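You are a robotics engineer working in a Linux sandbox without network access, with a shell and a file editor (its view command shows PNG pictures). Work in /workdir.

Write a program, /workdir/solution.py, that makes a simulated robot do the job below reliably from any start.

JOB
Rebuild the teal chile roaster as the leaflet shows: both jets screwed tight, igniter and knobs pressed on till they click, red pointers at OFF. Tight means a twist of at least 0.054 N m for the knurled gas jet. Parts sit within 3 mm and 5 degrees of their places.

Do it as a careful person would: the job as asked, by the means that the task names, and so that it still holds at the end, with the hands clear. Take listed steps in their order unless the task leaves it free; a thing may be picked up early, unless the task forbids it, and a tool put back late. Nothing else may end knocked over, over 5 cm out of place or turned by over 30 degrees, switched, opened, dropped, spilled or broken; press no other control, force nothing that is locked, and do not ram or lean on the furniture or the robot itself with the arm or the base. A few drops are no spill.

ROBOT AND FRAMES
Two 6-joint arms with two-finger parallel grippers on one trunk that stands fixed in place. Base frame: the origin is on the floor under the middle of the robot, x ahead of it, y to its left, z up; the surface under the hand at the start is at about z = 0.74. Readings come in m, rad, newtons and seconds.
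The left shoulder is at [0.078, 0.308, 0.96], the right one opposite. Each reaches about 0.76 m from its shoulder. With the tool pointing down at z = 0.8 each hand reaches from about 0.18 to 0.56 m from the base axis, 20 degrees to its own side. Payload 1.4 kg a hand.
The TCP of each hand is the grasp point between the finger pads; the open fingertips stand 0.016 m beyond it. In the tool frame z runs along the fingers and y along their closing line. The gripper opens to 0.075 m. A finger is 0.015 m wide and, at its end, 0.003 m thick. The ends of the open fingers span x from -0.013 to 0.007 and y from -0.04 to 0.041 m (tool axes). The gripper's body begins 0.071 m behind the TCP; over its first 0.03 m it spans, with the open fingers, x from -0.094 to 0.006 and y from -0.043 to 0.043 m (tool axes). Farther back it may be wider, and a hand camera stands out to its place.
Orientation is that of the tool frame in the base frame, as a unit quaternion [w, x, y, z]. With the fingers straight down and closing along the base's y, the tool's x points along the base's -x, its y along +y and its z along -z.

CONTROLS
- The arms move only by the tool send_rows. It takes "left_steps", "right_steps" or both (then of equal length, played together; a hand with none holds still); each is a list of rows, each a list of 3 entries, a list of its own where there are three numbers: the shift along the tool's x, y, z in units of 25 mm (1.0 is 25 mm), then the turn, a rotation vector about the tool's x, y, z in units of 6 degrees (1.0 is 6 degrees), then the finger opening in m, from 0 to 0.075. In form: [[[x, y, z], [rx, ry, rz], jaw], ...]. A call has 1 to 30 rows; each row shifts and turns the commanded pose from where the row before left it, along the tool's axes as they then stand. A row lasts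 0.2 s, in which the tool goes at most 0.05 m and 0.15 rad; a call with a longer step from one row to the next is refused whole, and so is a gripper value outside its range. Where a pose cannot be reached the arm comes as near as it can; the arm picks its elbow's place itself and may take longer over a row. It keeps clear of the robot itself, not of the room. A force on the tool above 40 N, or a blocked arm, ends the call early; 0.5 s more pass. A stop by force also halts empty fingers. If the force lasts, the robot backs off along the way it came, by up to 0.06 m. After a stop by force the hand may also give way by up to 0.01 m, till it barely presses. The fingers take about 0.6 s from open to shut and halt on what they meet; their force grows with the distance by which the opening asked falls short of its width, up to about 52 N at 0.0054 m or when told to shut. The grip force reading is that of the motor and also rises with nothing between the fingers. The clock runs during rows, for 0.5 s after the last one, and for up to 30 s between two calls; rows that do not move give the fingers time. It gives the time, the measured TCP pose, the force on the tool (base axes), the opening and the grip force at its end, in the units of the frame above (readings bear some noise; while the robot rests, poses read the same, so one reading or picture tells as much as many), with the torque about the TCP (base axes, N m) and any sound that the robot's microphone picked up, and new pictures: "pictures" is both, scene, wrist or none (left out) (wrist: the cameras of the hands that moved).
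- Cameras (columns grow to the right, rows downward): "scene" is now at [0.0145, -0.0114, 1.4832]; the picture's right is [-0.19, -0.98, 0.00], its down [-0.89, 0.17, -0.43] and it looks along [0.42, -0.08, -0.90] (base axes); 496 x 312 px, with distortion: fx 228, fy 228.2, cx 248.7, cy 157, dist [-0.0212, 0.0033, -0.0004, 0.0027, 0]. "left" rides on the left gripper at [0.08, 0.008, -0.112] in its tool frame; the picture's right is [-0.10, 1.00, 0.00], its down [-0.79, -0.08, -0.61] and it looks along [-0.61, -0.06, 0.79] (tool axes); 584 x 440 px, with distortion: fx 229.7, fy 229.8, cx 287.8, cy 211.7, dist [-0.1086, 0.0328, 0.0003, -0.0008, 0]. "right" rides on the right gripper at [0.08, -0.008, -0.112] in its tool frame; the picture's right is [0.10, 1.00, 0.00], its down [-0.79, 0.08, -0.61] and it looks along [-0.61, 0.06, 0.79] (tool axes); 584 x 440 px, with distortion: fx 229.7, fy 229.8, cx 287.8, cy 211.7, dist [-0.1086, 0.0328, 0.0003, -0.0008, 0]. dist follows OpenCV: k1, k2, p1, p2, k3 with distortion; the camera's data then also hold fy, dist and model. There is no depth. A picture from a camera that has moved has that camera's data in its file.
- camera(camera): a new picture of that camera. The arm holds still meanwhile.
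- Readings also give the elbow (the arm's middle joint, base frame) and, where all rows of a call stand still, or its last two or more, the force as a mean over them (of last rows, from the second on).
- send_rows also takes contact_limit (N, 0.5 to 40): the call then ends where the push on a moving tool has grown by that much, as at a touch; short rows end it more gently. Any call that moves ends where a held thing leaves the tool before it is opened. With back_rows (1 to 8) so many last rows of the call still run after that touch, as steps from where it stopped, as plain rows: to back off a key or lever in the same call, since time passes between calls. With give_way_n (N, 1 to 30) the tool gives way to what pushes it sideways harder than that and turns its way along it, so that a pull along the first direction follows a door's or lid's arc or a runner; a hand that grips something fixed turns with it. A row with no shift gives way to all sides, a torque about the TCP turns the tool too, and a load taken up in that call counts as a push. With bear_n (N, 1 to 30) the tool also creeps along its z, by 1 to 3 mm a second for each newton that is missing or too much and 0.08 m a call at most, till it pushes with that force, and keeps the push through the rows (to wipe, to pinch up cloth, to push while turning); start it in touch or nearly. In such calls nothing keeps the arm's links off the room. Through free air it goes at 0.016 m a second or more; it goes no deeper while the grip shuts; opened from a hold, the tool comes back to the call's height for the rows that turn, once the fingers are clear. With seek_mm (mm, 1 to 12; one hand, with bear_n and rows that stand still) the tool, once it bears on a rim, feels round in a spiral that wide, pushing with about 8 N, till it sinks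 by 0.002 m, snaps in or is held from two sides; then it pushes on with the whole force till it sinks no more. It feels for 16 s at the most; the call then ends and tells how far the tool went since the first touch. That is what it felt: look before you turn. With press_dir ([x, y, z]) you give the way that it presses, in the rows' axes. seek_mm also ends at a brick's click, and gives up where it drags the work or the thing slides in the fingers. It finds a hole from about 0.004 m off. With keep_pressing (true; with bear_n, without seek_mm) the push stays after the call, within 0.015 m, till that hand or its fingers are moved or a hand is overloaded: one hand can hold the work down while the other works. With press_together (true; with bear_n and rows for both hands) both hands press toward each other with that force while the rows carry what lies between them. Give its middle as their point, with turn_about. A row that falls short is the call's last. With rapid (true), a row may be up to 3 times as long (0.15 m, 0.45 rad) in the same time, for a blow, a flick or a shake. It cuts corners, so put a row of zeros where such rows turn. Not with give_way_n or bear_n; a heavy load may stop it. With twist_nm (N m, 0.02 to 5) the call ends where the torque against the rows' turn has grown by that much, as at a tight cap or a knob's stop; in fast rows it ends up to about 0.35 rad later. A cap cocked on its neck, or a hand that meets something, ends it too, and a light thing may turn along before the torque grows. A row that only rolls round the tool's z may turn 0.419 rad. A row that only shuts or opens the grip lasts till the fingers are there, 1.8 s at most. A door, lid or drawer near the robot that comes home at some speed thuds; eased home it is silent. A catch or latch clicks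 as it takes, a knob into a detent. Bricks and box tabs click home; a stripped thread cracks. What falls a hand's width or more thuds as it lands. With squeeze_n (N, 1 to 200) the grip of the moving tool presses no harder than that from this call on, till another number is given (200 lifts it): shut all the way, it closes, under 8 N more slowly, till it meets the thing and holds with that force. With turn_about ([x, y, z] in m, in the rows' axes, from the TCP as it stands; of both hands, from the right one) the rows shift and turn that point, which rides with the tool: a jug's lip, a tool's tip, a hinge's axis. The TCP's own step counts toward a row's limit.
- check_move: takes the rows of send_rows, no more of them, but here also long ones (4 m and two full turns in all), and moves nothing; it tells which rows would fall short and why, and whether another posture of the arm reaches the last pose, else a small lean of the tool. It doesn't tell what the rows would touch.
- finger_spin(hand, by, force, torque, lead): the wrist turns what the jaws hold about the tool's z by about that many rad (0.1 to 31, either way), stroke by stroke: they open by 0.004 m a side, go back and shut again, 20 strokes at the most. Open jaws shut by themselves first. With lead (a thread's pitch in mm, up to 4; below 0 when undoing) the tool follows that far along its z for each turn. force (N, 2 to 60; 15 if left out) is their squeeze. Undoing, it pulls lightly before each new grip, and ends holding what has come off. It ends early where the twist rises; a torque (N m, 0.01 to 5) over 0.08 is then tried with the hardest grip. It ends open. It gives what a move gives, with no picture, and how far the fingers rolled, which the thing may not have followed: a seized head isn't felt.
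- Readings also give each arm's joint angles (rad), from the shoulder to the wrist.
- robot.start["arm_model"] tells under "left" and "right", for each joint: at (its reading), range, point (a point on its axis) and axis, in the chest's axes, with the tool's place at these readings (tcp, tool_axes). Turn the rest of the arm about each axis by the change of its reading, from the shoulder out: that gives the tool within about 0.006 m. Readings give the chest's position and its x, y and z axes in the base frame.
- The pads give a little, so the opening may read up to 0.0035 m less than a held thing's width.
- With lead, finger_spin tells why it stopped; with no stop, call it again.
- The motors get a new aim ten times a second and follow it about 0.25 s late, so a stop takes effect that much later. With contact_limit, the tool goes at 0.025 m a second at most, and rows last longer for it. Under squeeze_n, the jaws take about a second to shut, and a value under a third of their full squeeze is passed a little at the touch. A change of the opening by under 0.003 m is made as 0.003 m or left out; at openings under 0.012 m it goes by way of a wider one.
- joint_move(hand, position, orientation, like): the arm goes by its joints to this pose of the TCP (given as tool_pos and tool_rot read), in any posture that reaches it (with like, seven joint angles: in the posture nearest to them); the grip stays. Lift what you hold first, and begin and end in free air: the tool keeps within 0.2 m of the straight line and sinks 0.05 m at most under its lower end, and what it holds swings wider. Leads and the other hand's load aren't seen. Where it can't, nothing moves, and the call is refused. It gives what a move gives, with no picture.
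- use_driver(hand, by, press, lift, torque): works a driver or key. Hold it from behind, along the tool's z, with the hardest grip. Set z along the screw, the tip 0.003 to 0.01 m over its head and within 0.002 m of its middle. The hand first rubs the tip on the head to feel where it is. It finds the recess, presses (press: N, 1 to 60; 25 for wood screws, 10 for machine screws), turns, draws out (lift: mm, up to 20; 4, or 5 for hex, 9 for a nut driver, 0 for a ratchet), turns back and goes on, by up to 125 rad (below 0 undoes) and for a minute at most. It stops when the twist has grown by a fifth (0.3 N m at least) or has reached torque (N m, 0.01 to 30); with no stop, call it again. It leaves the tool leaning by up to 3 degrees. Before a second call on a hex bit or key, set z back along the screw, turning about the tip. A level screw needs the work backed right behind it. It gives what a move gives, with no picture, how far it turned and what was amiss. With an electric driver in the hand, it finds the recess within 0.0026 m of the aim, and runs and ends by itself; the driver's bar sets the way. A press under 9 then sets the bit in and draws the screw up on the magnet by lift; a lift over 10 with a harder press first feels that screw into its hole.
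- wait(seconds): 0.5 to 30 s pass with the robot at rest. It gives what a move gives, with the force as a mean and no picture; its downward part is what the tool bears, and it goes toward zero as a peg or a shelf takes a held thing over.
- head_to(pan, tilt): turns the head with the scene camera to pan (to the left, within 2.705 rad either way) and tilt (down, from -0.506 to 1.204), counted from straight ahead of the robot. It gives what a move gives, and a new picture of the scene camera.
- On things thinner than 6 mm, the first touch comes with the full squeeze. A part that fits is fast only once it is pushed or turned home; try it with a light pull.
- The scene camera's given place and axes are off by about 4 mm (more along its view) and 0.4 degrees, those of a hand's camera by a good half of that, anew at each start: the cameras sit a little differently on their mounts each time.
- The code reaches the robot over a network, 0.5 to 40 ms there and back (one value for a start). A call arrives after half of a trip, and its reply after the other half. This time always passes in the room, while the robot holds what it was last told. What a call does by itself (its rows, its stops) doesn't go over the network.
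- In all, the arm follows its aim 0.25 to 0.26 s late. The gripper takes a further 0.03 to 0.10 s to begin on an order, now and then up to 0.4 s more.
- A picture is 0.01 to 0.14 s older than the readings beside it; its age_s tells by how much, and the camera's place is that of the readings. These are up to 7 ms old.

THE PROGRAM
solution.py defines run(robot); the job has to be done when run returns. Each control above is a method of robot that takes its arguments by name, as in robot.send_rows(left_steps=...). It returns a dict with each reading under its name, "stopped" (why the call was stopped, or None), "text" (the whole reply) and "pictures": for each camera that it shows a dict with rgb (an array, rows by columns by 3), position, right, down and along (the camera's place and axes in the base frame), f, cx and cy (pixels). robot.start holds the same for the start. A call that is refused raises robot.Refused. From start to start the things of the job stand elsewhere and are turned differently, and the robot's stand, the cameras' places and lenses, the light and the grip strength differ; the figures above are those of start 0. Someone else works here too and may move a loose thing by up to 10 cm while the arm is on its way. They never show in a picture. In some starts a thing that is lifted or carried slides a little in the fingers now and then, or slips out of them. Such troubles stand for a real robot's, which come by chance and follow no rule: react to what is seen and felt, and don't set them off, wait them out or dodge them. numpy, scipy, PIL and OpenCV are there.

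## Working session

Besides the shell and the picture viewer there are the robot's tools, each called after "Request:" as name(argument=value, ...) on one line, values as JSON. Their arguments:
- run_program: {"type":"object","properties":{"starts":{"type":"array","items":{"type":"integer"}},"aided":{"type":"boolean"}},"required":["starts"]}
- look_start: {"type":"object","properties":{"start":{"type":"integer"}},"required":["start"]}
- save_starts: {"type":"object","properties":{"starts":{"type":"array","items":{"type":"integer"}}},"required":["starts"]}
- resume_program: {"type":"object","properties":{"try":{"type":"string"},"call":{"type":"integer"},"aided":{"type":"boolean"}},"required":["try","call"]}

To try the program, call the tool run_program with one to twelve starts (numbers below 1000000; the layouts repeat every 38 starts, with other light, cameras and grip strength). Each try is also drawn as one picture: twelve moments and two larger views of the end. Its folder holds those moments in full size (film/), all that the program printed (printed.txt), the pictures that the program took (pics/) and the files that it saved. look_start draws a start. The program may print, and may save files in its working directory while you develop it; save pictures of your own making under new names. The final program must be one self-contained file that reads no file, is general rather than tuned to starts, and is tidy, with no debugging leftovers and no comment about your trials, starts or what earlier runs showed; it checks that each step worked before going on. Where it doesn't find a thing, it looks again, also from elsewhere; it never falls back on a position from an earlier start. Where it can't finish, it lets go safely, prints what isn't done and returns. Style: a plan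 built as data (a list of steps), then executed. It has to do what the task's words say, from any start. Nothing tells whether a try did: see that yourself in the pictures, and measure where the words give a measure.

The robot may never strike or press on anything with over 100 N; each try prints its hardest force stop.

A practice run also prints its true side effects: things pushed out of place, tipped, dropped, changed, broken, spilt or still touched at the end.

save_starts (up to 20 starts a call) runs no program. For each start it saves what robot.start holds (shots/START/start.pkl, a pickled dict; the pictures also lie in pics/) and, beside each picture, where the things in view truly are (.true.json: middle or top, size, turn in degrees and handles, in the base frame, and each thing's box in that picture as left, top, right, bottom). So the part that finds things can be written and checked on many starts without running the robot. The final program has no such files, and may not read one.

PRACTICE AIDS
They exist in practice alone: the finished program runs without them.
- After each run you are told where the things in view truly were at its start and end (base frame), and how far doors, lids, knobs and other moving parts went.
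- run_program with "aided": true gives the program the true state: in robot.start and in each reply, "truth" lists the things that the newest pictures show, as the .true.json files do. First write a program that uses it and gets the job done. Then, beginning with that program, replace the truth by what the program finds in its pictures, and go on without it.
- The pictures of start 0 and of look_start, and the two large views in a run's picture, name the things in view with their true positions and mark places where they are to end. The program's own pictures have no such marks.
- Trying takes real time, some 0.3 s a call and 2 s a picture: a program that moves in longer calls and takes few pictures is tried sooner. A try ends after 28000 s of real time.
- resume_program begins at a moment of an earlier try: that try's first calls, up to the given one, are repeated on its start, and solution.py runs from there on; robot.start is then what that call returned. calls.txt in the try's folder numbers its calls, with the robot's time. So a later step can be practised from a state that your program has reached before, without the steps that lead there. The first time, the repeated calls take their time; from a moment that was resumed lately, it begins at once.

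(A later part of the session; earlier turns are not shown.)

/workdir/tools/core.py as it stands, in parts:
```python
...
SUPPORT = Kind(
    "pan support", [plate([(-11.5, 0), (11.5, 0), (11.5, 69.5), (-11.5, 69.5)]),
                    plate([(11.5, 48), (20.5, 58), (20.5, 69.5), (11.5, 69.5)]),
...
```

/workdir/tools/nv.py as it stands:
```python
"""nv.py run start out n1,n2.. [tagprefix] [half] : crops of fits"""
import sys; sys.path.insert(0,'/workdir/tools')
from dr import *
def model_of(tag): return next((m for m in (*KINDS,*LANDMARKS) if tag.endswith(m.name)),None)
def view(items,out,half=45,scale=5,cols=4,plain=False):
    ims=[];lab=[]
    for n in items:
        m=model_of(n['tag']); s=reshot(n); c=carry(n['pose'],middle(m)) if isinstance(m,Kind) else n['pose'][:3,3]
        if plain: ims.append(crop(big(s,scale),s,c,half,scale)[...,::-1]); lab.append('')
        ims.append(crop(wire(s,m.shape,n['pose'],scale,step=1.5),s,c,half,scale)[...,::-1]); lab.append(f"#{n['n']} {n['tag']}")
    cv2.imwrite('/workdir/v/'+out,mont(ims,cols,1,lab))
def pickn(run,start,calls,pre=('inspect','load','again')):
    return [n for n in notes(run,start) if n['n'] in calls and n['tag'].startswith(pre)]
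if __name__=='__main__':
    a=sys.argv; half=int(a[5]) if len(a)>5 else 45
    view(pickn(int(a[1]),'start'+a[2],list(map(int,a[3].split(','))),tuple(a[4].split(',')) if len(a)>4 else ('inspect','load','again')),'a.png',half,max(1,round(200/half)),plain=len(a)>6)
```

```bash
cd /workdir; python tools/lg.py 38 '*' 0 | grep -E '####|pan support|screen|supports|knob|END' | sed -E 's/\[(the|no) [a-z ]*(does not|is not|fingers|lies|is no)/[\2/g; s/ !!#[0-9]+\[GIVEN UP[^]]*\]/ GIVENUP/; s/ pan support//; s/send_rows stopped in row [0-9]+ //; s/#[0-9]+ t[0-9]+ //' | cut -c1-300
```

```text
##### 038_start0
left: R36 via l.88 d15.4 l.74 d14.8 l.75 d13.9 l.74 d14.3 l.84 d13.6 l.79 d-2.7 R8 !!#511[is not where it was] R37 via l.61 d14.5 l.55 d14.8 l.61 d15.9 l.71 d14.1 l.52 d15.2 l.71 d14.3 l.74 d15.2 l.45 d0.6 R8 !!#590[is not where it was] R8 !!#595[is not where it was] GIVENUP
right: R5 l.68 d24.2 l.89 d23.7 l.72 d23.5 l.59 d23.3 l.77 d22.5 l.77 d22.0 l.76 d21.1 l.73 d20.9 l.68 d19.3 i.64 i.12 [19.2 -15.6 19.3] 6.22 5.78 WRONG-False[-0.3 0.5 -0.5] 0
left: R0 !!#698[is not where it was] R3 l.53 d16.5 l.58 d16.3 l.51 d15.5 l.51 d15.0 l.44 d13.4 l.37 d13.5 l.45 d11.5 i.54 i.17 [0.9 -0.6 12.8] 3.45 -1.50 T[69. -108.7 -13.5] 90 !!#778[does not sit right] R1 !!#781[is not where it was] GIVENUP
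right: R1 !!#785[is not where it was] !!#843[no pan support is to be found] !!#901[no pan support is to be found] GIVENUP
the left knob: L0 l.74 d14.8 l.73 d14.9 l.74 d3.1 i.84 i.85 [0. -0.5 0.8] 0.94 -0.26 T[2.6 -0.7 0. ] 0 PRESS 20N
the right knob: L7 l.89 d2.2 i.90 i.96 [-0.2 0.4 1.7] 0.26 0.93 T[2. 1.4 0. ] 0 PRESS 20N
on the supports: R15 l.62 d2.9 l.61 d2.4 i.12 i.14 T[-2.3 214.2 -87.5] 19 !!#1044[is not on its seat] !!#1099[no roasting screen is to be found] !!#1157[no roasting screen is to be found] GIVENUP
stand_back: END t2434 real 3827 cpu 152
##### 038_start13
left: R25 via l.59 d1.4 L0 l.93 d12.8 l.91 d11.9 l.79 d13.3 l.64 d13.8 l.69 d13.4 l.67 d12.5 l.78 d12.7 l.71 d11.3 l.84 d12.9 l.75 d12.8 l.78 d12.2 l.80 d12.3 l.78 d12.4 i.15 i.25 T[-25.3 -17.3 7.5] 21 !!#430[is not on its seat] R25 via l.64 d14.7 l.90 d14.4 l.89 d15.1 l.87 d13.7 l.84 d-4.0 L0 l.67 
right: R0 l.89 d-1.1 i.98 i.90 [-0.3 -0.4 -1.5] 0.78 -0.58 T[-0.8 2. -0.5] 0
left: R0 l.66 d0.5 i.77 i.96 [1. -0.2 0.4] 0.82 -0.73 T[0.5 -1.2 -0.5] 0
right: L4 l.68 d7.8 l.72 d7.4 l.54 d-8.9 i.18 i.71 [-1.1 4.9 -9.2] 3.25 3.29 T[18.3 25.6 -0.5] 2 !!#636[does not sit right] L0 !!#641[is not where it was] L1 !!#646[is not where it was] GIVENUP
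the left knob: L0 l.70 d2.9 l.68 d15.3 l.71 d3.5 i.79 i.86 [0.1 -0.2 1.2] 1.03 -2.34 T[2. -0.9 0. ] 0 PRESS 20N
the right knob: L1 !!#705[is not where it was] L3 l.79 d16.6 l.89 d16.7 l.87 d4.8 i.86 i.74 [0.2 -0.1 1.5] 0.19 0.25 T[2.7 -0.3 0. ] 0 PRESS 16N
on the supports: R11 !!#770[is not where it was] R4 !!#775[is not where it was] R10 !!#780[is not where it was] GIVENUP
stand_back: END t1740 real 2977 cpu 80
##### 038_start2
left: R25 via l.75 d18.4 l.81 d18.6 l.84 d18.0 l.78 d18.2 l.91 d18.2 l.73 d18.1 l.87 d17.5 l.71 d17.0 l.59 d-0.7 L0 !!#360[is not where it was] R25 via l.55 d2.8 l.71 d2.3 L0 l.67 d13.8 l.68 d13.5 l.71 d12.1 l.60 d11.9 l.58 d11.9 l.54 d12.3 l.41 d12.4 l.44 d-6.7 i.25 i.40 T[-13.5 -25.8 -0.5] 11 !!#4
right: R0 !!#636[is not where it was] R0 l.64 d0.2 i.97 i.77 [0.5 -0.5 -1.7] 0.36 -0.80 T[-0.7 1.6 -0.5] 0
left: !!#740[no pan support is to be found] !!#792[no pan support is to be found] !!#844[no pan support is to be found] GIVENUP
right: !!#894[no pan support is to be found] !!#946[no pan support is to be found] !!#998[no pan support is to be found] GIVENUP
the left knob: L0 l.77 d13.6 l.77 d13.6 l.76 d1.2 i.71 i.92 [-0.5 -0.4 0.7] 0.78 -0.79 T[1.8 -0.7 0. ] 0 PRESS 20N
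the right knob: L2 l.84 d1.7 i.83 i.92 [-0. -0.1 1.2] 0.91 -1.80 T[2.1 1. 0. ] 0 PRESS 20N
on the supports: R10 l.64 d4.7 l.70 d0.3 i.46 i.28 [-2.7 9.6 -4.8] 5.31 3.65 T[-15. 16. -10.5] 11 !!#1139[does not sit right] R1 !!#1142[is not where it was] !!#1200[no roasting screen is to be found] GIVENUP
stand_back: END t2431 real 3841 cpu 185
##### 038_start22
left: R10 !!#246[is not where it was] R35 via l.77 d15.6 l.84 d12.5 l.75 d-5.6 R8 !!#284[fingers did not close on the part] R8 !!#290[is not where it was] GIVENUP
right: R0 !!#294[is not where it was] R2 l.76 d-1.0 i.64 i.68 [8.4 10.6 -2.4] 1.10 7.33 T[8.2 12.7 -1.5] 0 !!#323[does not sit right] R0 !!#326[is not where it was] GIVENUP
left: R1 !!#330[is not where it was] R0 !!#335[is not where it was] R4 l.65 d14.8 l.83 d14.0 l.81 d13.9 l.83 d12.5 l.81 d12.8 l.70 d12.9 l.79 d13.6 l.77 d11.8 l.71 d11.9 l.73 d12.2 l.70 d12.0 l.69 d11.2 i.64 i.14 [-1.1 3.1 10.1] 4.86 -0.00 T[20.4 -25. 6.5] 20 !!#445[does not sit right] GIVENUP
right: R1 !!#449[is not where it was] R6 l.92 d0.4 i.87 i.83 [1.1 -0.4 -1.1] 0.30 0.82 T[2.3 0.7 -0.5] 0
the left knob: L0 l.80 d6.9 l.79 d13.9 l.80 d6.6 i.85 i.83 [-0.2 -0.2 1. ] 0.28 1.16 T[1.7 -1.8 0. ] 0 PRESS 20N
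the right knob: L20 l.65 d13.4 l.66 d13.8 l.64 d13.6 l.65 d13.5 l.69 d13.6 l.67 d14.2 l.72 d14.3 l.72 d13.3 l.74 d14.5 l.80 d13.6 l.73 d14.7 l.74 d14.3 l.73 d14.4 i.38 i.31 T[-2.9 -16.3 5. ] 40 !!#687[is not on its seat] L29 !!#698[is not where it was] !!#763[no gas knob is to be found] GIVENUP
on the supports: R15 l.56 d2.7 l.63 d0.7 i.13 i.15 T[-36.9 298.6 -124.5] 3 !!#799[is not on its seat] R8 !!#827[is not where it was] L15 !!#833[is not where it was] GIVENUP
stand_back: END t1876 real 3064 cpu 113
##### 038_start23
left: R4 l.99 d15.4 l.88 d15.9 l.87 d15.9 l.99 d15.0 l.93 d14.0 l.88 d14.5 l.86 d14.4 l.86 d13.8 l.79 d13.7 l.71 d15.5 l.70 d15.9 l.66 d3.5 i.93 i.60 [-0.1 -0.7 -1.1] 1.26 -0.38 T[-1. 0.7 -0.5] 0
right: R5 l.46 d3.4 l.62 d18.0 l.52 d17.0 l.47 d15.3 l.30 d15.4 l.43 d13.2 #647<send_rows heard: thud> i.63 i.11 [0.6 -1.2 13.2] 1.96 -0.93 T[-1. 117.3 -0.5] 0 !!#652[does not sit right] R0 !!#655[is not where it was] R6 l.32 d5.2 l.48 d19.3 l.52 d18.3 l.55 d16.4 l.41 d16.4 l.45 d15.6 i.63 i.18 [0.5
left: R0 !!#725[is not where it was] R32 l.83 d14.6 l.86 d13.2 l.67 d13.0 l.93 d13.9 l.79 d12.3 l.57 d11.3 l.47 d-5.8 i.36 i.41 [4.1 2. -6.7] 4.86 1.79 T[-26.4 -48.3 -35.5] 90 !!#798[does not sit right] R1 !!#803[is not where it was] GIVENUP
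right: !!#857[no pan support is to be found] !!#911[no pan support is to be found] !!#965[no pan support is to be found] GIVENUP
the left knob: R15 l.65 d-0.2 i.82 i.79 [0.2 0.5 0.5] 1.55 2.21 T[2.2 -2. 0. ] 0 PRESS 20N
the right knob: L18 l.67 d-0.4 i.86 i.85 [0.2 -0. 0.5] 0.79 -1.24 T[3.2 -0. 0. ] 0 PRESS 20N
on the supports: R32 l.63 d-6.3 i.16 i.09 T[8.3 -179.5 -101.5] 20 !!#1088[is not on its seat] !!#1147[no roasting screen is to be found] !!#1207[no roasting screen is to be found] GIVENUP
stand_back: END t2622 real 3934 cpu 205
##### 038_start3
left: R32 !!#306[something is in the fingers' way] R32 via l.00 d16.1 l.74 d15.4 l.57 d16.1 l.73 d15.0 l.87 d14.7 l.68 d13.9 l.65 d-4.7 R6 !!#376[is not where it was] R33 !!#381[is not where it was] GIVENUP
right: R1 l.79 d15.9 l.78 d0.8 i.92 i.76 [-0.1 -0.6 -1.6] 1.04 -1.51 T[-0.7 1. -0.5] 0
left: R2 l.82 d17.8 l.78 d17.4 l.88 d16.3 l.58 d16.7 l.95 d15.6 l.96 d14.8 l.89 d-2.6 i.62 i.32 [4.6 -3.3 -2.2] 2.64 -1.27 T[17.3 -21.8 2.5] 8 !!#488[does not sit right] R0 !!#493[is not where it was] R1 !!#498[is not where it was] GIVENUP
right: R4 l.00 d17.0 l.98 d17.4 l.95 d17.0 l.95 d17.8 l.92 d2.4 i.96 i.83 [1. 0.8 -0.4] 0.58 -1.05 T[1.5 -0. -0.5] 0
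the left knob: L6 l.71 d3.9 l.74 d16.3 l.74 d4.4 i.79 i.80 [-0.3 0.1 1.4] 0.75 -0.94 T[2. -0.9 0. ] 0 PRESS 16N
the right knob: L33 l.76 d4.2 l.79 d16.7 l.80 d4.6 i.87 i.93 [-0.9 0.5 2.7] 1.05 0.81 T[1.6 0.6 0. ] 0 PRESS 20N
on the supports: R21 !!#675[is not where it was] R8 !!#680[is not where it was] R10 !!#688[is not where it was] GIVENUP
stand_back: END t1505 real 2750 cpu 61
##### 038_start31
left: R25 via l.59 d17.7 l.49 d16.3 l.71 d15.7 l.44 d19.5 l.44 d19.1 l.62 d1.3 L0 l.50 d-4.4 i.16 i.52 [-5.8 0.2 -4.6] 0.71 4.96 T[-22.7 -18.9 0.5] 2 !!#361[does not sit right] L0 !!#364[is not where it was] L1 !!#369[is not where it was] GIVENUP
right: R0 l.76 d19.8 l.72 d19.4 l.66 d18.9 l.95 d19.4 l.89 d19.4 l.83 d17.9 l.74 d-1.6 i.79 i.26 [-5.3 2. -3.8] 4.34 4.90 T[-12.8 14.8 7.5] 26 !!#444[does not sit right] R1 l.58 d-6.3 i.75 i.19 [-9.6 -3.4 -7.4] 3.40 7.46 T[-15.4 10. 8.5] 29 !!#473[does not sit right] R3 l.57 d-4.5 i.71 i.22 [-3.4 -3
left: R1 l.53 d17.5 l.58 d17.0 l.61 d17.5 l.60 d16.9 l.68 d16.3 l.60 d15.5 l.70 d15.5 l.71 d13.6 i.63 i.19 [-0.2 1.7 13.9] 4.22 -0.04 T[9.8 -13.7 8.5] 31 !!#574[does not sit right] L1 !!#578[is not where it was] R0 l.53 d-2.3 i.12 i.16 T[19.2 13.4 -23.5] 72 !!#610[is not on its seat] GIVENUP
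right: R3 !!#614[is not where it was] !!#675[no pan support is to be found] !!#737[no pan support is to be found] GIVENUP
the left knob: L0 l.57 d2.3 i.77 i.78 [-0.3 -0.4 1.4] 2.28 -4.07 T[2.1 -0.4 0. ] 0 PRESS 20N
the right knob: L5 !!#786[is not where it was] L6 l.59 d2.8 l.56 d14.8 l.62 d3.6 i.88 i.65 [-0.5 0.8 1.9] 1.65 -1.23 T[1.7 1.8 0. ] 0 PRESS 20N
on the supports: R10 #863<(right hand): the held thing left the to> !!#863[the right arm stopped: stopped in row 4 (right hand): the held] #864<send_rows stopped in row 2 (right hand): the held thing left the to> !!#864[the right arm stopped: stopped in row 2 (right hand): the held] R10 l.39 d5.8 l.
stand_back: END t2165 real 3684 cpu 122
##### 038_start5
left: R11 !!#294[is not where it was] R28 !!#299[is not where it was] R11 !!#304[is not where it was] GIVENUP
right: R3 !!#308[is not where it was] R3 !!#313[is not where it was] R3 !!#318[is not where it was] GIVENUP
left: R3 l.60 d17.7 l.73 d16.3 l.85 d15.1 l.71 d16.1 l.84 d14.5 l.66 d14.8 l.73 d-3.6 i.23 i.14 T[-15.4 -51.7 -35.5] 90 !!#390[is not on its seat] R4 !!#395[is not where it was] R4 !!#400[is not where it was] GIVENUP
right: R3 l.00 d15.8 l.00 d14.9 l.91 d14.4 l.93 d13.5 l.70 d13.4 l.61 d13.9 l.74 d14.5 l.81 d0.9 i.21 i.48 [12.6 2.6 1. ] 0.36 -1.42 T[20.2 22.4 -0.5] 0 !!#473[does not sit right] R0 !!#478[is not where it was] R0 !!#483[is not where it was] GIVENUP
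the left knob: L0 !!#487[is not where it was] L0 l.86 d1.0 i.87 i.93 [-0.3 -0.3 0.5] 0.56 -0.03 T[1.8 -0.9 0. ] 0 PRESS 20N
the right knob: L8 l.79 d2.3 i.93 i.93 [-0.4 -0.2 1.5] 0.87 0.48 T[1.4 0.5 0. ] 0 PRESS 20N
on the supports: R14 l.53 d4.7 l.56 d5.3 l.62 d3.6 l.68 d0.1 i.18 i.11 T[151. -9.7 -83.5] 32 !!#627[is not on its seat] !!#684[no roasting screen is to be found] !!#744[no roasting screen is to be found] GIVENUP
stand_back: END t1540 real 2393 cpu 96
##### 038_start7
left: R28 !!#317[is not where it was] R28 !!#322[is not where it was] R28 via l.72 d15.2 l.98 d13.7 l.88 d13.8 l.72 d12.8 l.86 d0.0 L0 !!#380[is not where it was] GIVENUP
right: R20 !!#384[is not where it was] R16 !!#389[is not where it was] R23 !!#399[fingers did not close on the part] GIVENUP
left: L0 !!#403[is not where it was] R27 l.63 d18.0 l.45 d17.6 l.65 d16.4 l.65 d16.6 l.68 d14.5 i.41 i.25 [0.5 1.9 13.1] 5.81 4.03 T[26.9 -26.6 5.5] 18 !!#466[does not sit right] L1 !!#470[is not where it was] GIVENUP
right: R4 l.87 d20.8 l.89 d19.1 l.98 d17.3 i.26 i.44 [0.2 -1.5 18.6] 5.87 0.32 T[26.7 24.3 -1.5] 0 !!#513[does not sit right] L1 !!#524[fingers did not close on the part] L1 !!#530[is not where it was] GIVENUP
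the left knob: L0 !!#534[is not where it was] L0 l.70 d3.2 l.66 d15.9 l.70 d4.2 i.77 i.95 [-0.3 -0.6 1.4] 1.00 -1.15 T[2.7 -1.4 0. ] 0 PRESS 20N
the right knob: L0 !!#606[something is in the fingers' way] L0 !!#611[is not where it was] L0 !!#621[something is in the fingers' way] GIVENUP
on the supports: R23 !!#625[is not where it was] R8 !!#630[is not where it was] R14 l.61 d-10.6 i.13 i.08 T[-21.1 -219.1 -108.5] 17 !!#659[is not on its seat] GIVENUP
stand_back: END t1346 real 2226 cpu 90
##### 038_start9
left: R0 l.83 d20.0 l.67 d20.1 l.63 d19.9 l.97 d18.7 l.81 d18.6 l.69 d2.1 i.29 i.29 T[-21.3 -22.1 -1.5] 0 !!#331[is not on its seat] R0 l.93 d20.0 l.71 d19.4 l.78 d18.8 l.73 d18.7 l.70 d18.6 l.62 d18.5 l.53 d20.3 l.34 d19.4 l.51 d19.0 l.49 d17.3 l.53 d18.0 l.47 d16.6 i.44 i.51 [0.4 -1.5 12.6] 9.32 2
right: R0 l.67 d17.9 l.80 d17.1 l.80 d16.4 l.72 d15.3 l.60 d-3.5 i.59 i.15 [7.6 9.3 -4.8] 3.07 2.95 T[-6.8 15.3 8.5] 34 !!#503[does not sit right] L0 !!#509[is not where it was] R1 !!#515[is not where it was] GIVENUP
left: R0 l.88 d1.1 i.88 i.93 [1.6 0.8 -0.7] 1.14 -1.36 T[0.5 -1.6 -0.5] 0
right: L2 !!#545[is not where it was] !!#607[no pan support is to be found] !!#669[no pan support is to be found] GIVENUP
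the left knob: L15 l.82 d11.3 l.85 d12.0 l.86 d0.2 i.95 i.93 [0.3 -0.2 0.5] 0.82 -3.11 T[2.1 -1. 0. ] 0 PRESS 20N
the right knob: L3 l.68 d1.3 i.82 i.94 [0.5 0.2 0.3] 0.46 -0.59 T[2.8 0.8 0. ] 0 PRESS 20N
on the supports: R45 l.47 d-7.1 i.23 i.14 T[77. -257.3 -130.5] 0 !!#809[is not on its seat] L7 l.35 d-6.8 i.70 i.57 [4.5 -10.9 -9.3] 5.73 -0.07 T[2.5 -9.9 -7.5] 6 !!#855[does not sit right] L1 l.35 d-8.5 i.71 i.58 [5.3 -9.3 -8.8] 6.02 -1.69 T[2.4 -7.9 -7.5] 7 !!#881[does not sit right] GIVENUP
stand_back: END t1949 real 3676 cpu 132
```

```bash
cd /workdir; python tools/lg.py 38 5 1 285 400 | cut -c1-210; python tools/lg.py 38 5 2 0 130 | grep -E 'support|stand' | cut -c1-200 | tail -20
```

```text
##### 038_start5
#287 inspect small flame cover s0.78 n39 | err [-1. 2.9 0.4] rel [-0.1 3.2 0.4] true [ 2.6 -1.5 44. ] tilt 0
#290 inspect small flame cover s0.73 n33 | err [-0. 0.9 -2.3] rel [ 1. 1.1 -2.3] true [ 2.6 -1.5 44. ] tilt 0
#290 confirm [ 3.6 -0.4 -2.4] 1.02 -0.11
#290 verdict False True [ 2.7 -1.5 0. ] 0
#290 ===== seat_part put in the back left pan support real 733 cpu 38
#290 route 11.34 right (494.0 -375.9 745.9 | yaw -120.9 tilt 0.8) (492.0 -380.9 813.0 | yaw 61.8 tilt 30.4)
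#294 sight roaster s0.27 n306 (-3.3 -4.4 -5.8 | -0.4 0.4 0.5) 18.24 | err (-1.1 -0.1 0.0 | 0.0 0.0 -0.3)
#294 again pan support s0.59 n96 | err [-0.4 -4.1 0. ] tilt 0 dyaw 1.2
#294 TROUBLE the pan support is not where it was
#296 route 28.08 right (495.0 -289.4 746.0 | yaw -0.4 tilt 0.0) (495.4 -289.4 812.5 | yaw -0.4 tilt 5.0)
#299 again pan support s0.75 n155 | err [-35.1 -2.8 0.6] tilt 0 dyaw 2.4
#299 TROUBLE the pan support is not where it was
#301 route 11.29 right (498.1 -286.7 746.0 | yaw -177.6 tilt 0.0) (493.2 -286.9 813.1 | yaw 2.4 tilt 30.0)
#304 again pan support s0.94 n139 | err [-1.7 -2.1 0.4] tilt 0 dyaw 0.3
#304 TROUBLE the pan support is not where it was
#304 TROUBLE GIVEN UP the pan support is not where it was
#304 ===== stand_back real 761 cpu 42
#305 ===== seat_part put in the back right pan support real 763 cpu 42
#305 route 2.78 right (493.0 -287.0 746.0 | yaw 0.3 tilt 0.0) (493.4 -287.0 812.5 | yaw 0.3 tilt 5.0)
#308 again pan support s0.75 n155 | err [-39.6 -2.4 0.5] tilt 0 dyaw 1.5
#308 TROUBLE the pan support is not where it was
#310 route 2.84 right (493.6 -286.7 746.0 | yaw -178.5 tilt 0.0) (494.0 -286.6 812.5 | yaw 1.5 tilt 5.0)
#313 again pan support s0.97 n170 | err [-2.2 -2.5 0.6] tilt 0 dyaw 1.1
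#313 TROUBLE the pan support is not where it was
#315 route 2.67 right (492.6 -287.6 746.0 | yaw 1.1 tilt 0.0) (493.0 -287.6 812.5 | yaw 1.1 tilt 5.0)
#318 again pan support s0.74 n155 | err [-39.1 -3. 0.5] tilt 0 dyaw 2.2
#318 TROUBLE the pan support is not where it was
#318 TROUBLE GIVEN UP the pan support is not where it was
#318 ===== stand_back real 783 cpu 43
#319 ===== seat_part put in the front left pan support real 787 cpu 43
#319 route 3.40 right (495.2 -329.5 746.0 | yaw -0.3 tilt 0.0) (495.6 -329.5 812.5 | yaw -0.3 tilt 5.0)
#322 again pan support s0.97 n170 | err [-1.2 -1.6 0.5] tilt 0 dyaw 1.2
#326 gripped 7.70 7.60 (0.4 -0.1 1.6 | 0.1 -0.1 0.1)
#330 load pan support s0.60 n77 (2.3 -1.4 -0.0 | 0.8 1.8 0.4) | err [-3. 3.1 1.9] rel [-2.5 2.7 1.9] true [-59.8 56.3 24.5] tilt 1 dyaw -0.8
#332 poised (0.2 -0.4 19.5 | -0.1 -0.1 0.1) [0. 0.] w7.7 bend 1.04
#334 lowered (0.3 0.6 17.7 | 1.1 -0.6 0.2) 17.70 w7.7 bend 1.09
#336 load pan support s0.73 n95 (6.7 -0.3 -0.3 | -0.4 4.6 -1.5) | err [-6. 5.8 0.6] rel [-5.6 5.2 0.6] true [-54.6 54.9 27.5] tilt 2 dyaw 1.3
#340 poised (0.7 -0.4 20.0 | -0.3 -0.0 0.0) [ 0.7 -0.7] w7.7 bend 0.98
#342 lowered (0.6 -0.7 16.4 | 0.8 -0.3 0.4) 16.36 w7.7 bend 1.04
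#344 load pan support s0.85 n101 (7.1 -0.6 -0.8 | 0.4 4.2 -0.9) | err [-8.3 9.6 -2.3] rel [-8.3 8.8 -2.3] true [-52.3 52.1 29.5] tilt 6 dyaw 1.6
#348 poised (-0.6 0.1 20.4 | -0.1 0.0 -0.1) [-0.7 0.7] w7.7 bend 0.96
#350 lowered (-0.9 0.5 15.1 | 0.7 -0.4 0.3) 15.10 w7.7 bend 1.01
#352 load pan support s0.71 n98 (-1.2 -0.1 0.3 | 0.1 -0.9 -1.2) | err [-7. 9.3 -3.4] rel [-6.9 8.7 -3.4] true [-48.9 48.4 31.5] tilt 11 dyaw 3.0
#355 poised (0.8 1.1 19.8 | 0.1 0.0 -0.1) [0.7 0.7] w7.7 bend 0.98
#357 lowered (0.8 2.8 16.2 | 0.8 -0.5 0.3) 16.17 w7.7 bend 1.01
#359 load pan support s0.84 n70 (7.3 -0.8 -1.4 | 0.4 4.9 -0.5) | err [-9.6 13.4 -5.3] rel [-10. 12.5 -5.3] true [-51. 49.2 32.5] tilt 10 dyaw 3.3
#363 poised (-0.2 -2.1 19.2 | -0.3 0.0 -0.1) [-0.8 -0.7] w7.7 bend 0.94
#365 lowered (-0.3 2.3 14.5 | 0.9 -0.6 0.3) 14.51 w7.7 bend 0.99
#367 load pan support s0.66 n98 (-2.4 -0.7 0.7 | 0.8 -1.9 -1.3) | err [-8.9 11.1 -6.3] rel [-9.1 10.4 -6.3] true [-47.9 48.5 36.5] tilt 15 dyaw 4.7
#371 poised (0.6 0.3 20.7 | -0.0 -0.1 -0.0) [0. 0.] w7.7 bend 1.00
#373 lowered (0.8 1.4 14.9 | 0.9 -0.4 0.0) 14.86 w7.7 bend 1.04
#375 load pan support s0.73 n104 (8.4 -0.4 -2.1 | 0.2 5.6 -0.4) | err [-10.2 16.1 -7.9] rel [-10.9 15.3 -7.9] true [-49.6 45.3 33.5] tilt 13 dyaw 5.2
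#379 poised (0.7 -0.9 20.8 | -0.0 0.1 0.1) [ 1.3 -1.5] w7.7 bend 0.93
#381 lowered (0.7 -4.1 -3.6 | -0.5 0.1 0.2) -3.60 w7.7 bend 1.01
#387 inspect pan support s0.23 n72 | err [22.2 41.5 30.6] rel [18.6 43.9 30.6] true [-73.7 6.6 -34.5] tilt 90 dyaw 10.7
#390 inspect pan support s0.14 n70 | err [21.3 44.9 31.7] rel [16.9 47.3 31.7] true [-73.7 6.6 -34.5] tilt 90 dyaw 10.3
#390 verdict False False [-15.4 -51.7 -35.5] 90
#390 TROUBLE the pan support is not on its seat
#392 route 4.06 right (494.3 -369.5 746.0 | yaw 1.2 tilt 0.0) (493.6 -369.5 812.9 | yaw 1.2 tilt 10.0)
#395 again pan support s0.71 n159 | err [-37.4 -4. 0.4] tilt 0 dyaw 4.0
#395 TROUBLE the pan support is not where it was
#397 route 4.25 right (494.1 -286.9 746.0 | yaw -177.8 tilt 0.0) (493.4 -286.9 812.9 | yaw 2.2 tilt 10.0)
#400 again pan support s1.00 n133 | err [-1.8 -1.7 0.5] tilt 0 dyaw 0.2
#400 TROUBLE the pan support is not where it was
#400 TROUBLE GIVEN UP the pan support is not where it was
#400 ===== stand_back real 1122 cpu 48
#3 overview stand (497.9 -296.3 740.1 | yaw -0.1 tilt 0.0) s0.93 n75 
#8 sight stand s0.94 n124 (-1.7 -4.2 0.8 | 0.1 0.4 0.3) 3.42 
#118 sight stand s0.96 n272 (-0.8 -2.8 -0.1 | 0.1 0.1 0.1) 1.10 
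#118 stock pan support (494.3 -329.2 745.8 | yaw -0.1 tilt 0.1) s0.96 n89 1.71 | err [-0.4 -4.3 0.3] tilt 0 dyaw -0.1
#118 stock pan support (494.6 -289.3 745.9 | yaw -0.4 tilt 0.1) s0.95 n83 1.54 | err [-0.2 -4.5 0.4] tilt 0 dyaw -0.4
#118 stock pan support (493.6 -368.6 745.6 | yaw -0.6 tilt 0.2) s0.68 n106 1.54 | err [-1.1 -3.9 0.1] tilt 0 dyaw -0.6
#121 sight stand s0.96 n128 (0.5 -1.2 0.1 | 0.2 -0.1 -0.0) 1.02 
#121 again pan support (495.2 -329.5 745.9 | yaw -0.3 tilt 0.2) s0.90 n74 | err [ 0.4 -4.7 0.4] tilt 0 dyaw -0.3
#121 again pan support (495.0 -289.4 745.8 | yaw -0.4 tilt 0.2) s0.88 n82 | err [ 0.1 -4.6 0.4] tilt 0 dyaw -0.4
#121 again pan support (494.0 -375.9 745.9 | yaw -120.9 tilt 0.8) s0.83 n29 | err [-29.6 12.1 0.3] tilt 0 dyaw 59.1
#121 stock pan support (495.2 -329.5 745.9 | yaw -0.3 tilt 0.2) s0.90 n74 0.90 | err [ 0.4 -4.7 0.4] tilt 0 dyaw -0.3
#121 stock pan support (495.0 -289.4 745.8 | yaw -0.4 tilt 0.2) s0.88 n82 0.88 | err [ 0.1 -4.6 0.4] tilt 0 dyaw -0.4
#121 stock pan support (494.8 -369.4 746.0 | yaw -0.2 tilt 0.3) s0.61 n67 0.68 | err [ 0.1 -4.7 0.5] tilt 0 dyaw -0.2
```

```bash
cd /workdir; python tools/nv.py 38 5 294,299,308,322 again 110 plain
```

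```text
(no output)
```

View /workdir/v/a.png

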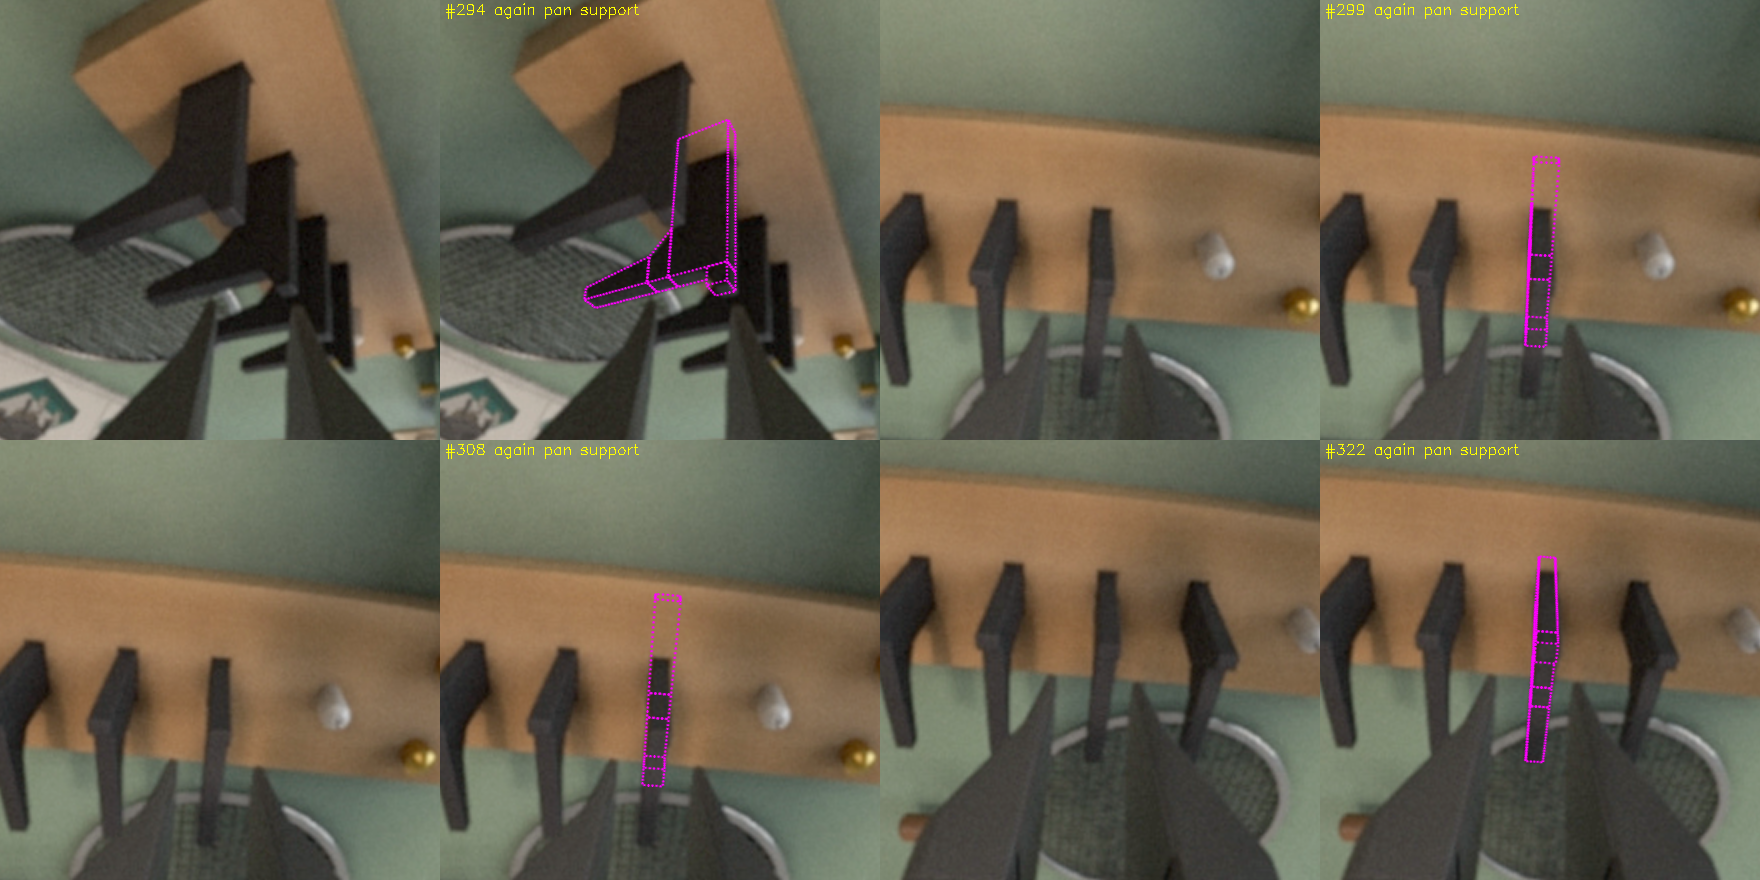

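```bash
cd /workdir; python tools/nv.py 38 5 330,336,344,352 load 110 plain
```

```text
(no output)
```

View /workdir/v/a.png

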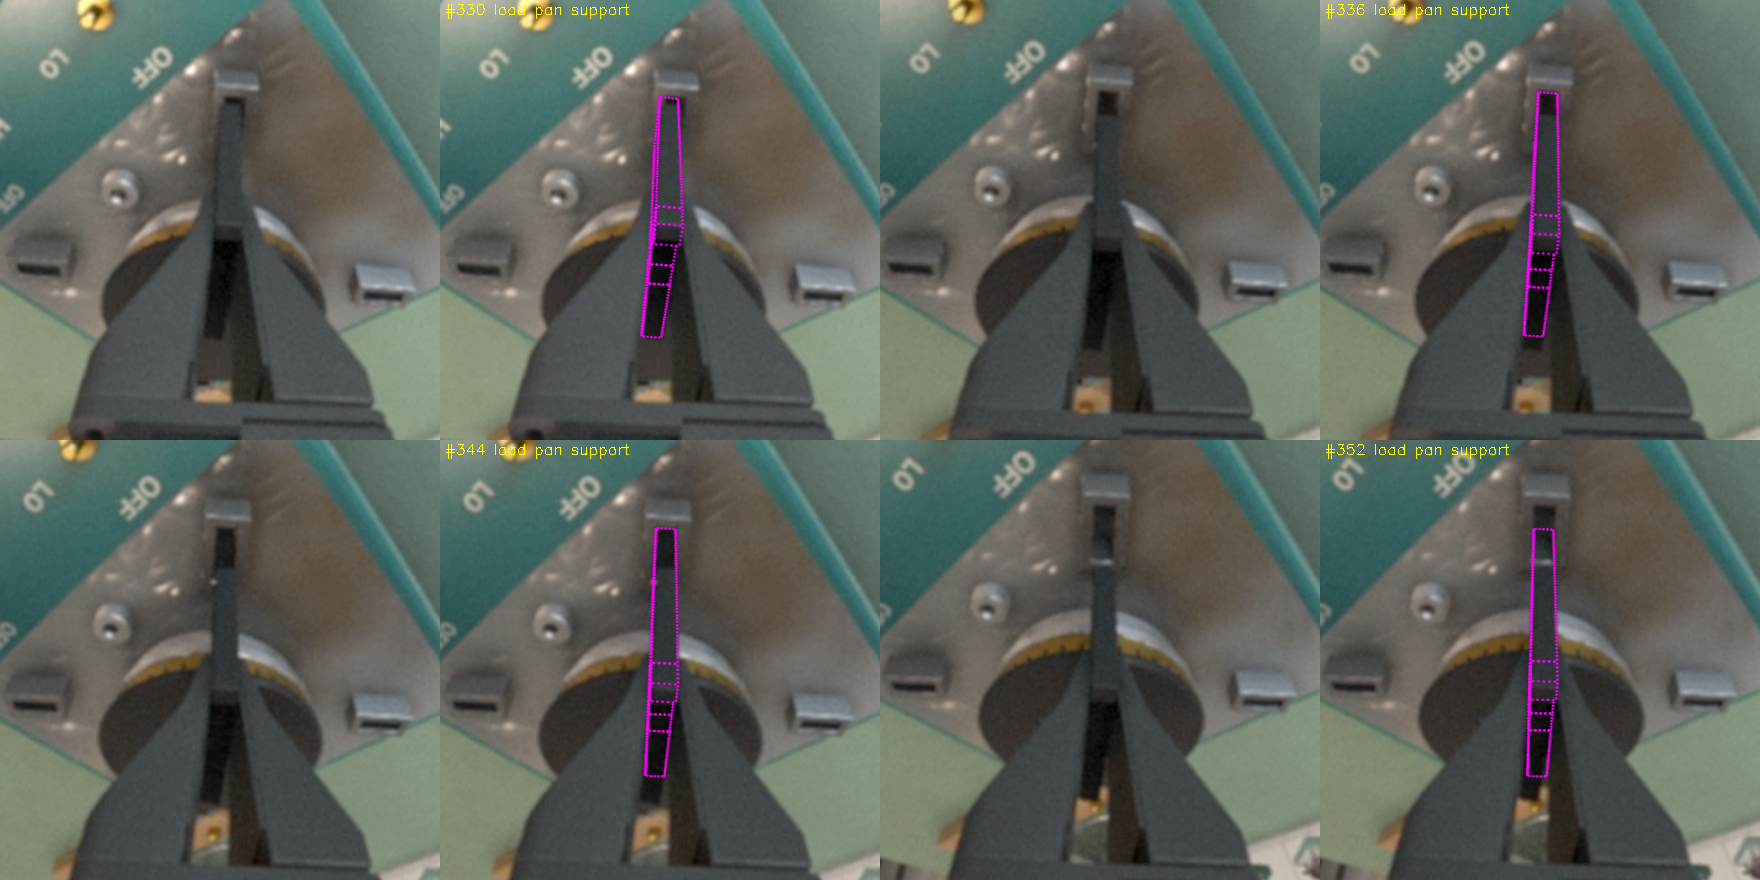

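```bash
cd /workdir; for f in runs/038_start*/log.txt; do grep -B8 -E 'TROUBLE the (burner|large|small|gas knob|roasting).* is not where' $f | grep -E 'route|again|TROUBLE' | awk -v s=$(basename $(dirname $f) | cut -c10-) '/route/{r=$0} /again/{a=$0} /TROUBLE/{ if(a!="") {match(r,/\([^)]*\)/); print s, substr(r,RSTART,RLENGTH), a}; a=""}'; done | sed -E 's/ t[0-9]+ again//; s/  +/ /g; s/\| yaw//g; s/ rel .*tilt/ tilt/' | cut -c1-200
```

```text
0 (680.6 194.6 746.0  -87.8 tilt 0.0) #134 burner body (680.5 193.2 746.5  -105.0 tilt 0.1) s0.87 n263 | err [2.5 7.3 1. ] tilt 0 dyaw -17.0
0 (680.5 193.2 746.0  -105.0 tilt 0.0) #139 burner body (680.6 192.0 746.7  -147.3 tilt 0.1) s0.87 n266 | err [2.6 6. 1.2] tilt 0 dyaw -59.3
0 (680.6 192.0 746.0  -147.3 tilt 0.0) #144 burner body (679.7 194.0 746.7  -89.2 tilt 0.2) s0.87 n266 | err [1.7 8. 1.2] tilt 0 dyaw -1.2
0 (360.0 -54.2 832.9  -157.0 tilt 3.1) #449 small flame cover (356.2 -52.1 834.5  -157.0 tilt 3.9) s0.26 n53 | err [ 3.9 5.2 23.5] tilt 14
13 (294.7 -90.1 799.3  -0.0 tilt 0.0) #233 small flame cover (297.6 -89.4 799.3  -0.0 tilt 0.0) s0.17 n50 | err [ -43.5 -449.4 59.3] tilt 0
13 (288.5 64.2 797.9  -0.0 tilt 6.8) #250 small flame cover (289.4 64.6 797.4  -0.2 tilt 11.3) s0.21 n91 | err [ -50.9 -294.3 57.3] tilt 0
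13 (407.0 182.4 741.4  -90.2 tilt 5.9) #705 gas knob (406.0 181.7 744.7  -75.4 tilt 11.9) s0.93 n118 | err [0.2 1.4 1.4] tilt 11 dyaw 1.6
13 (624.3 -267.3 740.0  -77.7 tilt 0.0) #770 roasting screen (625.4 -266.1 740.1  -164.8 tilt 0.1) s0.62 n117 | err [-30.8 24.6 0.1] tilt 0 dyaw -74.8
13 (625.4 -266.1 740.0  -164.8 tilt 0.0) #775 roasting screen (623.1 -268.4 740.3  -89.1 tilt 0.4) s0.64 n332 | err [ 1.6 -3.8 0.4] tilt 0 dyaw 0.9
13 (623.1 -268.4 740.0  -89.1 tilt 0.0) #780 roasting screen (623.3 -267.9 739.9  -171.0 tilt 0.2) s0.44 n229 | err [-33.8 26.6 -0.2] tilt 0 dyaw -81.0
2 (350.3 14.7 865.7  -82.2 tilt 5.3) #1142 roasting screen (346.9 6.4 864.0  -11.1 tilt 3.7) s0.35 n266 | err [42.5 16.5 6.2] tilt 11 dyaw 66.9
22 (212.1 -104.7 799.0  -150.1 tilt 0.0) #698 gas knob (201.3 -110.9 799.1  -167.3 tilt 0.0) s0.27 n112 | err [-11.5 1.1 -8.9] tilt 40 dyaw 15.7
22 (374.9 243.7 742.1  -119.1 tilt 3.1) #827 roasting screen (368.3 239.8 749.2  -23.2 tilt 3.5) s0.49 n380 | err [41.8 18.9 4.4] tilt 3 dyaw -84.2
22 (368.3 239.8 749.2  -23.2 tilt 3.5) #833 roasting screen (374.0 225.0 742.3  44.9 tilt 10.3) s0.59 n299 | err [39.6 38.4 1.2] tilt 3 dyaw -16.1
23 (701.0 118.4 746.0  0.7 tilt 0.0) #104 burner body (701.1 115.2 746.1  55.7 tilt 0.2) s0.56 n303 | err [2.1 3. 0.6] tilt 0 dyaw 55.7
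23 (701.1 115.2 746.0  55.7 tilt 0.0) #109 burner body (701.5 116.5 746.0  -0.2 tilt 0.1) s0.70 n309 | err [2.4 4.5 0.5] tilt 0 dyaw -0.2
23 (701.5 116.5 746.0  -0.2 tilt 0.0) #114 burner body (701.3 115.4 746.0  69.9 tilt 0.1) s0.44 n320 | err [2.3 3.4 0.5] tilt 0 dyaw 69.9
3 (623.0 -366.7 740.0  -74.8 tilt 0.0) #675 roasting screen (623.8 -365.2 740.0  -160.7 tilt 1.0) s0.56 n226 | err [-31.6 23.4 0.4] tilt 0 dyaw -70.7
3 (623.8 -365.2 740.0  -160.7 tilt 0.0) #680 roasting screen (625.8 -366.1 739.9  -165.6 tilt 0.1) s0.08 n344 | err [-28.6 -50.9 -0. ] tilt 0 dyaw -74.6
3 (621.0 -288.9 740.0  -90.2 tilt 0.0) #688 roasting screen (622.0 -288.5 741.2  -179.3 tilt 0.2) s0.58 n161 | err [-33.6 35. 1.1] tilt 0 dyaw -88.3
31 (445.4 189.8 746.0  -156.4 tilt 0.0) #786 gas knob (442.7 180.8 746.0  -156.3 tilt 0.0) s0.13 n119 | err [-79.2 -13.1 -0. ] tilt 0 dyaw 3.7
5 (293.4 78.0 801.7  0.0 tilt 1.3) #248 small flame cover (294.7 78.8 804.1  0.0 tilt 9.6) s0.35 n82 | err [-321.2 -133. 58. ] tilt 0
5 (496.0 262.3 746.0  -34.5 tilt 0.0) #487 gas knob (494.9 261.4 746.0  -36.4 tilt 0.0) s0.02 n110 | err [-61.2 -12.5 0. ] tilt 0 dyaw 5.6
7 (494.5 273.9 746.0  -0.0 tilt 0.0) #252 large flame cover (494.5 273.7 745.5  0.0 tilt 0.1) s0.30 n233 | err [ 9.5 1.7 -7.5] tilt 11
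7 (485.1 274.1 746.0  -0.0 tilt 0.0) #260 large flame cover (483.1 272.5 746.7  -0.0 tilt 0.2) s0.26 n328 | err [-1.9 0.5 -6.3] tilt 11
7 (485.1 274.1 746.0  -0.0 tilt 0.0) #530 pan support (299.9 -11.3 820.9  35.6 tilt 6.1) s0.32 n106 | err [50.5 49.9 18.9] tilt 106 dyaw -17.4
7 (435.3 251.9 740.0  99.8 tilt 0.0) #534 gas knob (435.7 251.0 740.0  98.0 tilt 0.1) s0.45 n122 | err [3.7 1.9 0. ] tilt 0 dyaw 16.0
7 (435.7 251.5 740.0  108.8 tilt 0.0) #602 gas knob (433.7 252.1 740.3  119.0 tilt 0.1) s0.60 n121 | err [ 1.8 2. -0.7] tilt 3 dyaw 37.0
7 (433.7 252.1 740.0  119.0 tilt 0.0) #611 gas knob (429.2 252.0 740.5  89.0 tilt 0.3) s0.75 n127 | err [2.2 1.9 0.5] tilt 2 dyaw -2.0
7 (433.7 252.1 740.0  119.0 tilt 0.0) #616 gas knob (430.6 251.7 740.2  89.0 tilt 0.2) s0.75 n133 | err [3.7 1.6 0.2] tilt 1 dyaw -2.0
7 (674.5 -217.4 740.0  -65.3 tilt 0.0) #625 roasting screen (673.4 -217.0 739.6  -144.7 tilt 0.9) s0.58 n227 | err [-27.5 12.7 -0. ] tilt 0 dyaw -54.7
7 (673.4 -217.0 740.0  -144.7 tilt 0.0) #630 roasting screen (673.9 -217.2 741.4  -92.7 tilt 0.8) s0.61 n368 | err [ 0.3 -2.4 1.8] tilt 0 dyaw -2.7
9 (528.1 187.4 746.0  -0.1 tilt 0.0) #211 small flame ring (531.8 189.1 746.0  -0.1 tilt 0.0) s0.01 n105 | err [-65.2 -12.9 0. ] tilt 0
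```

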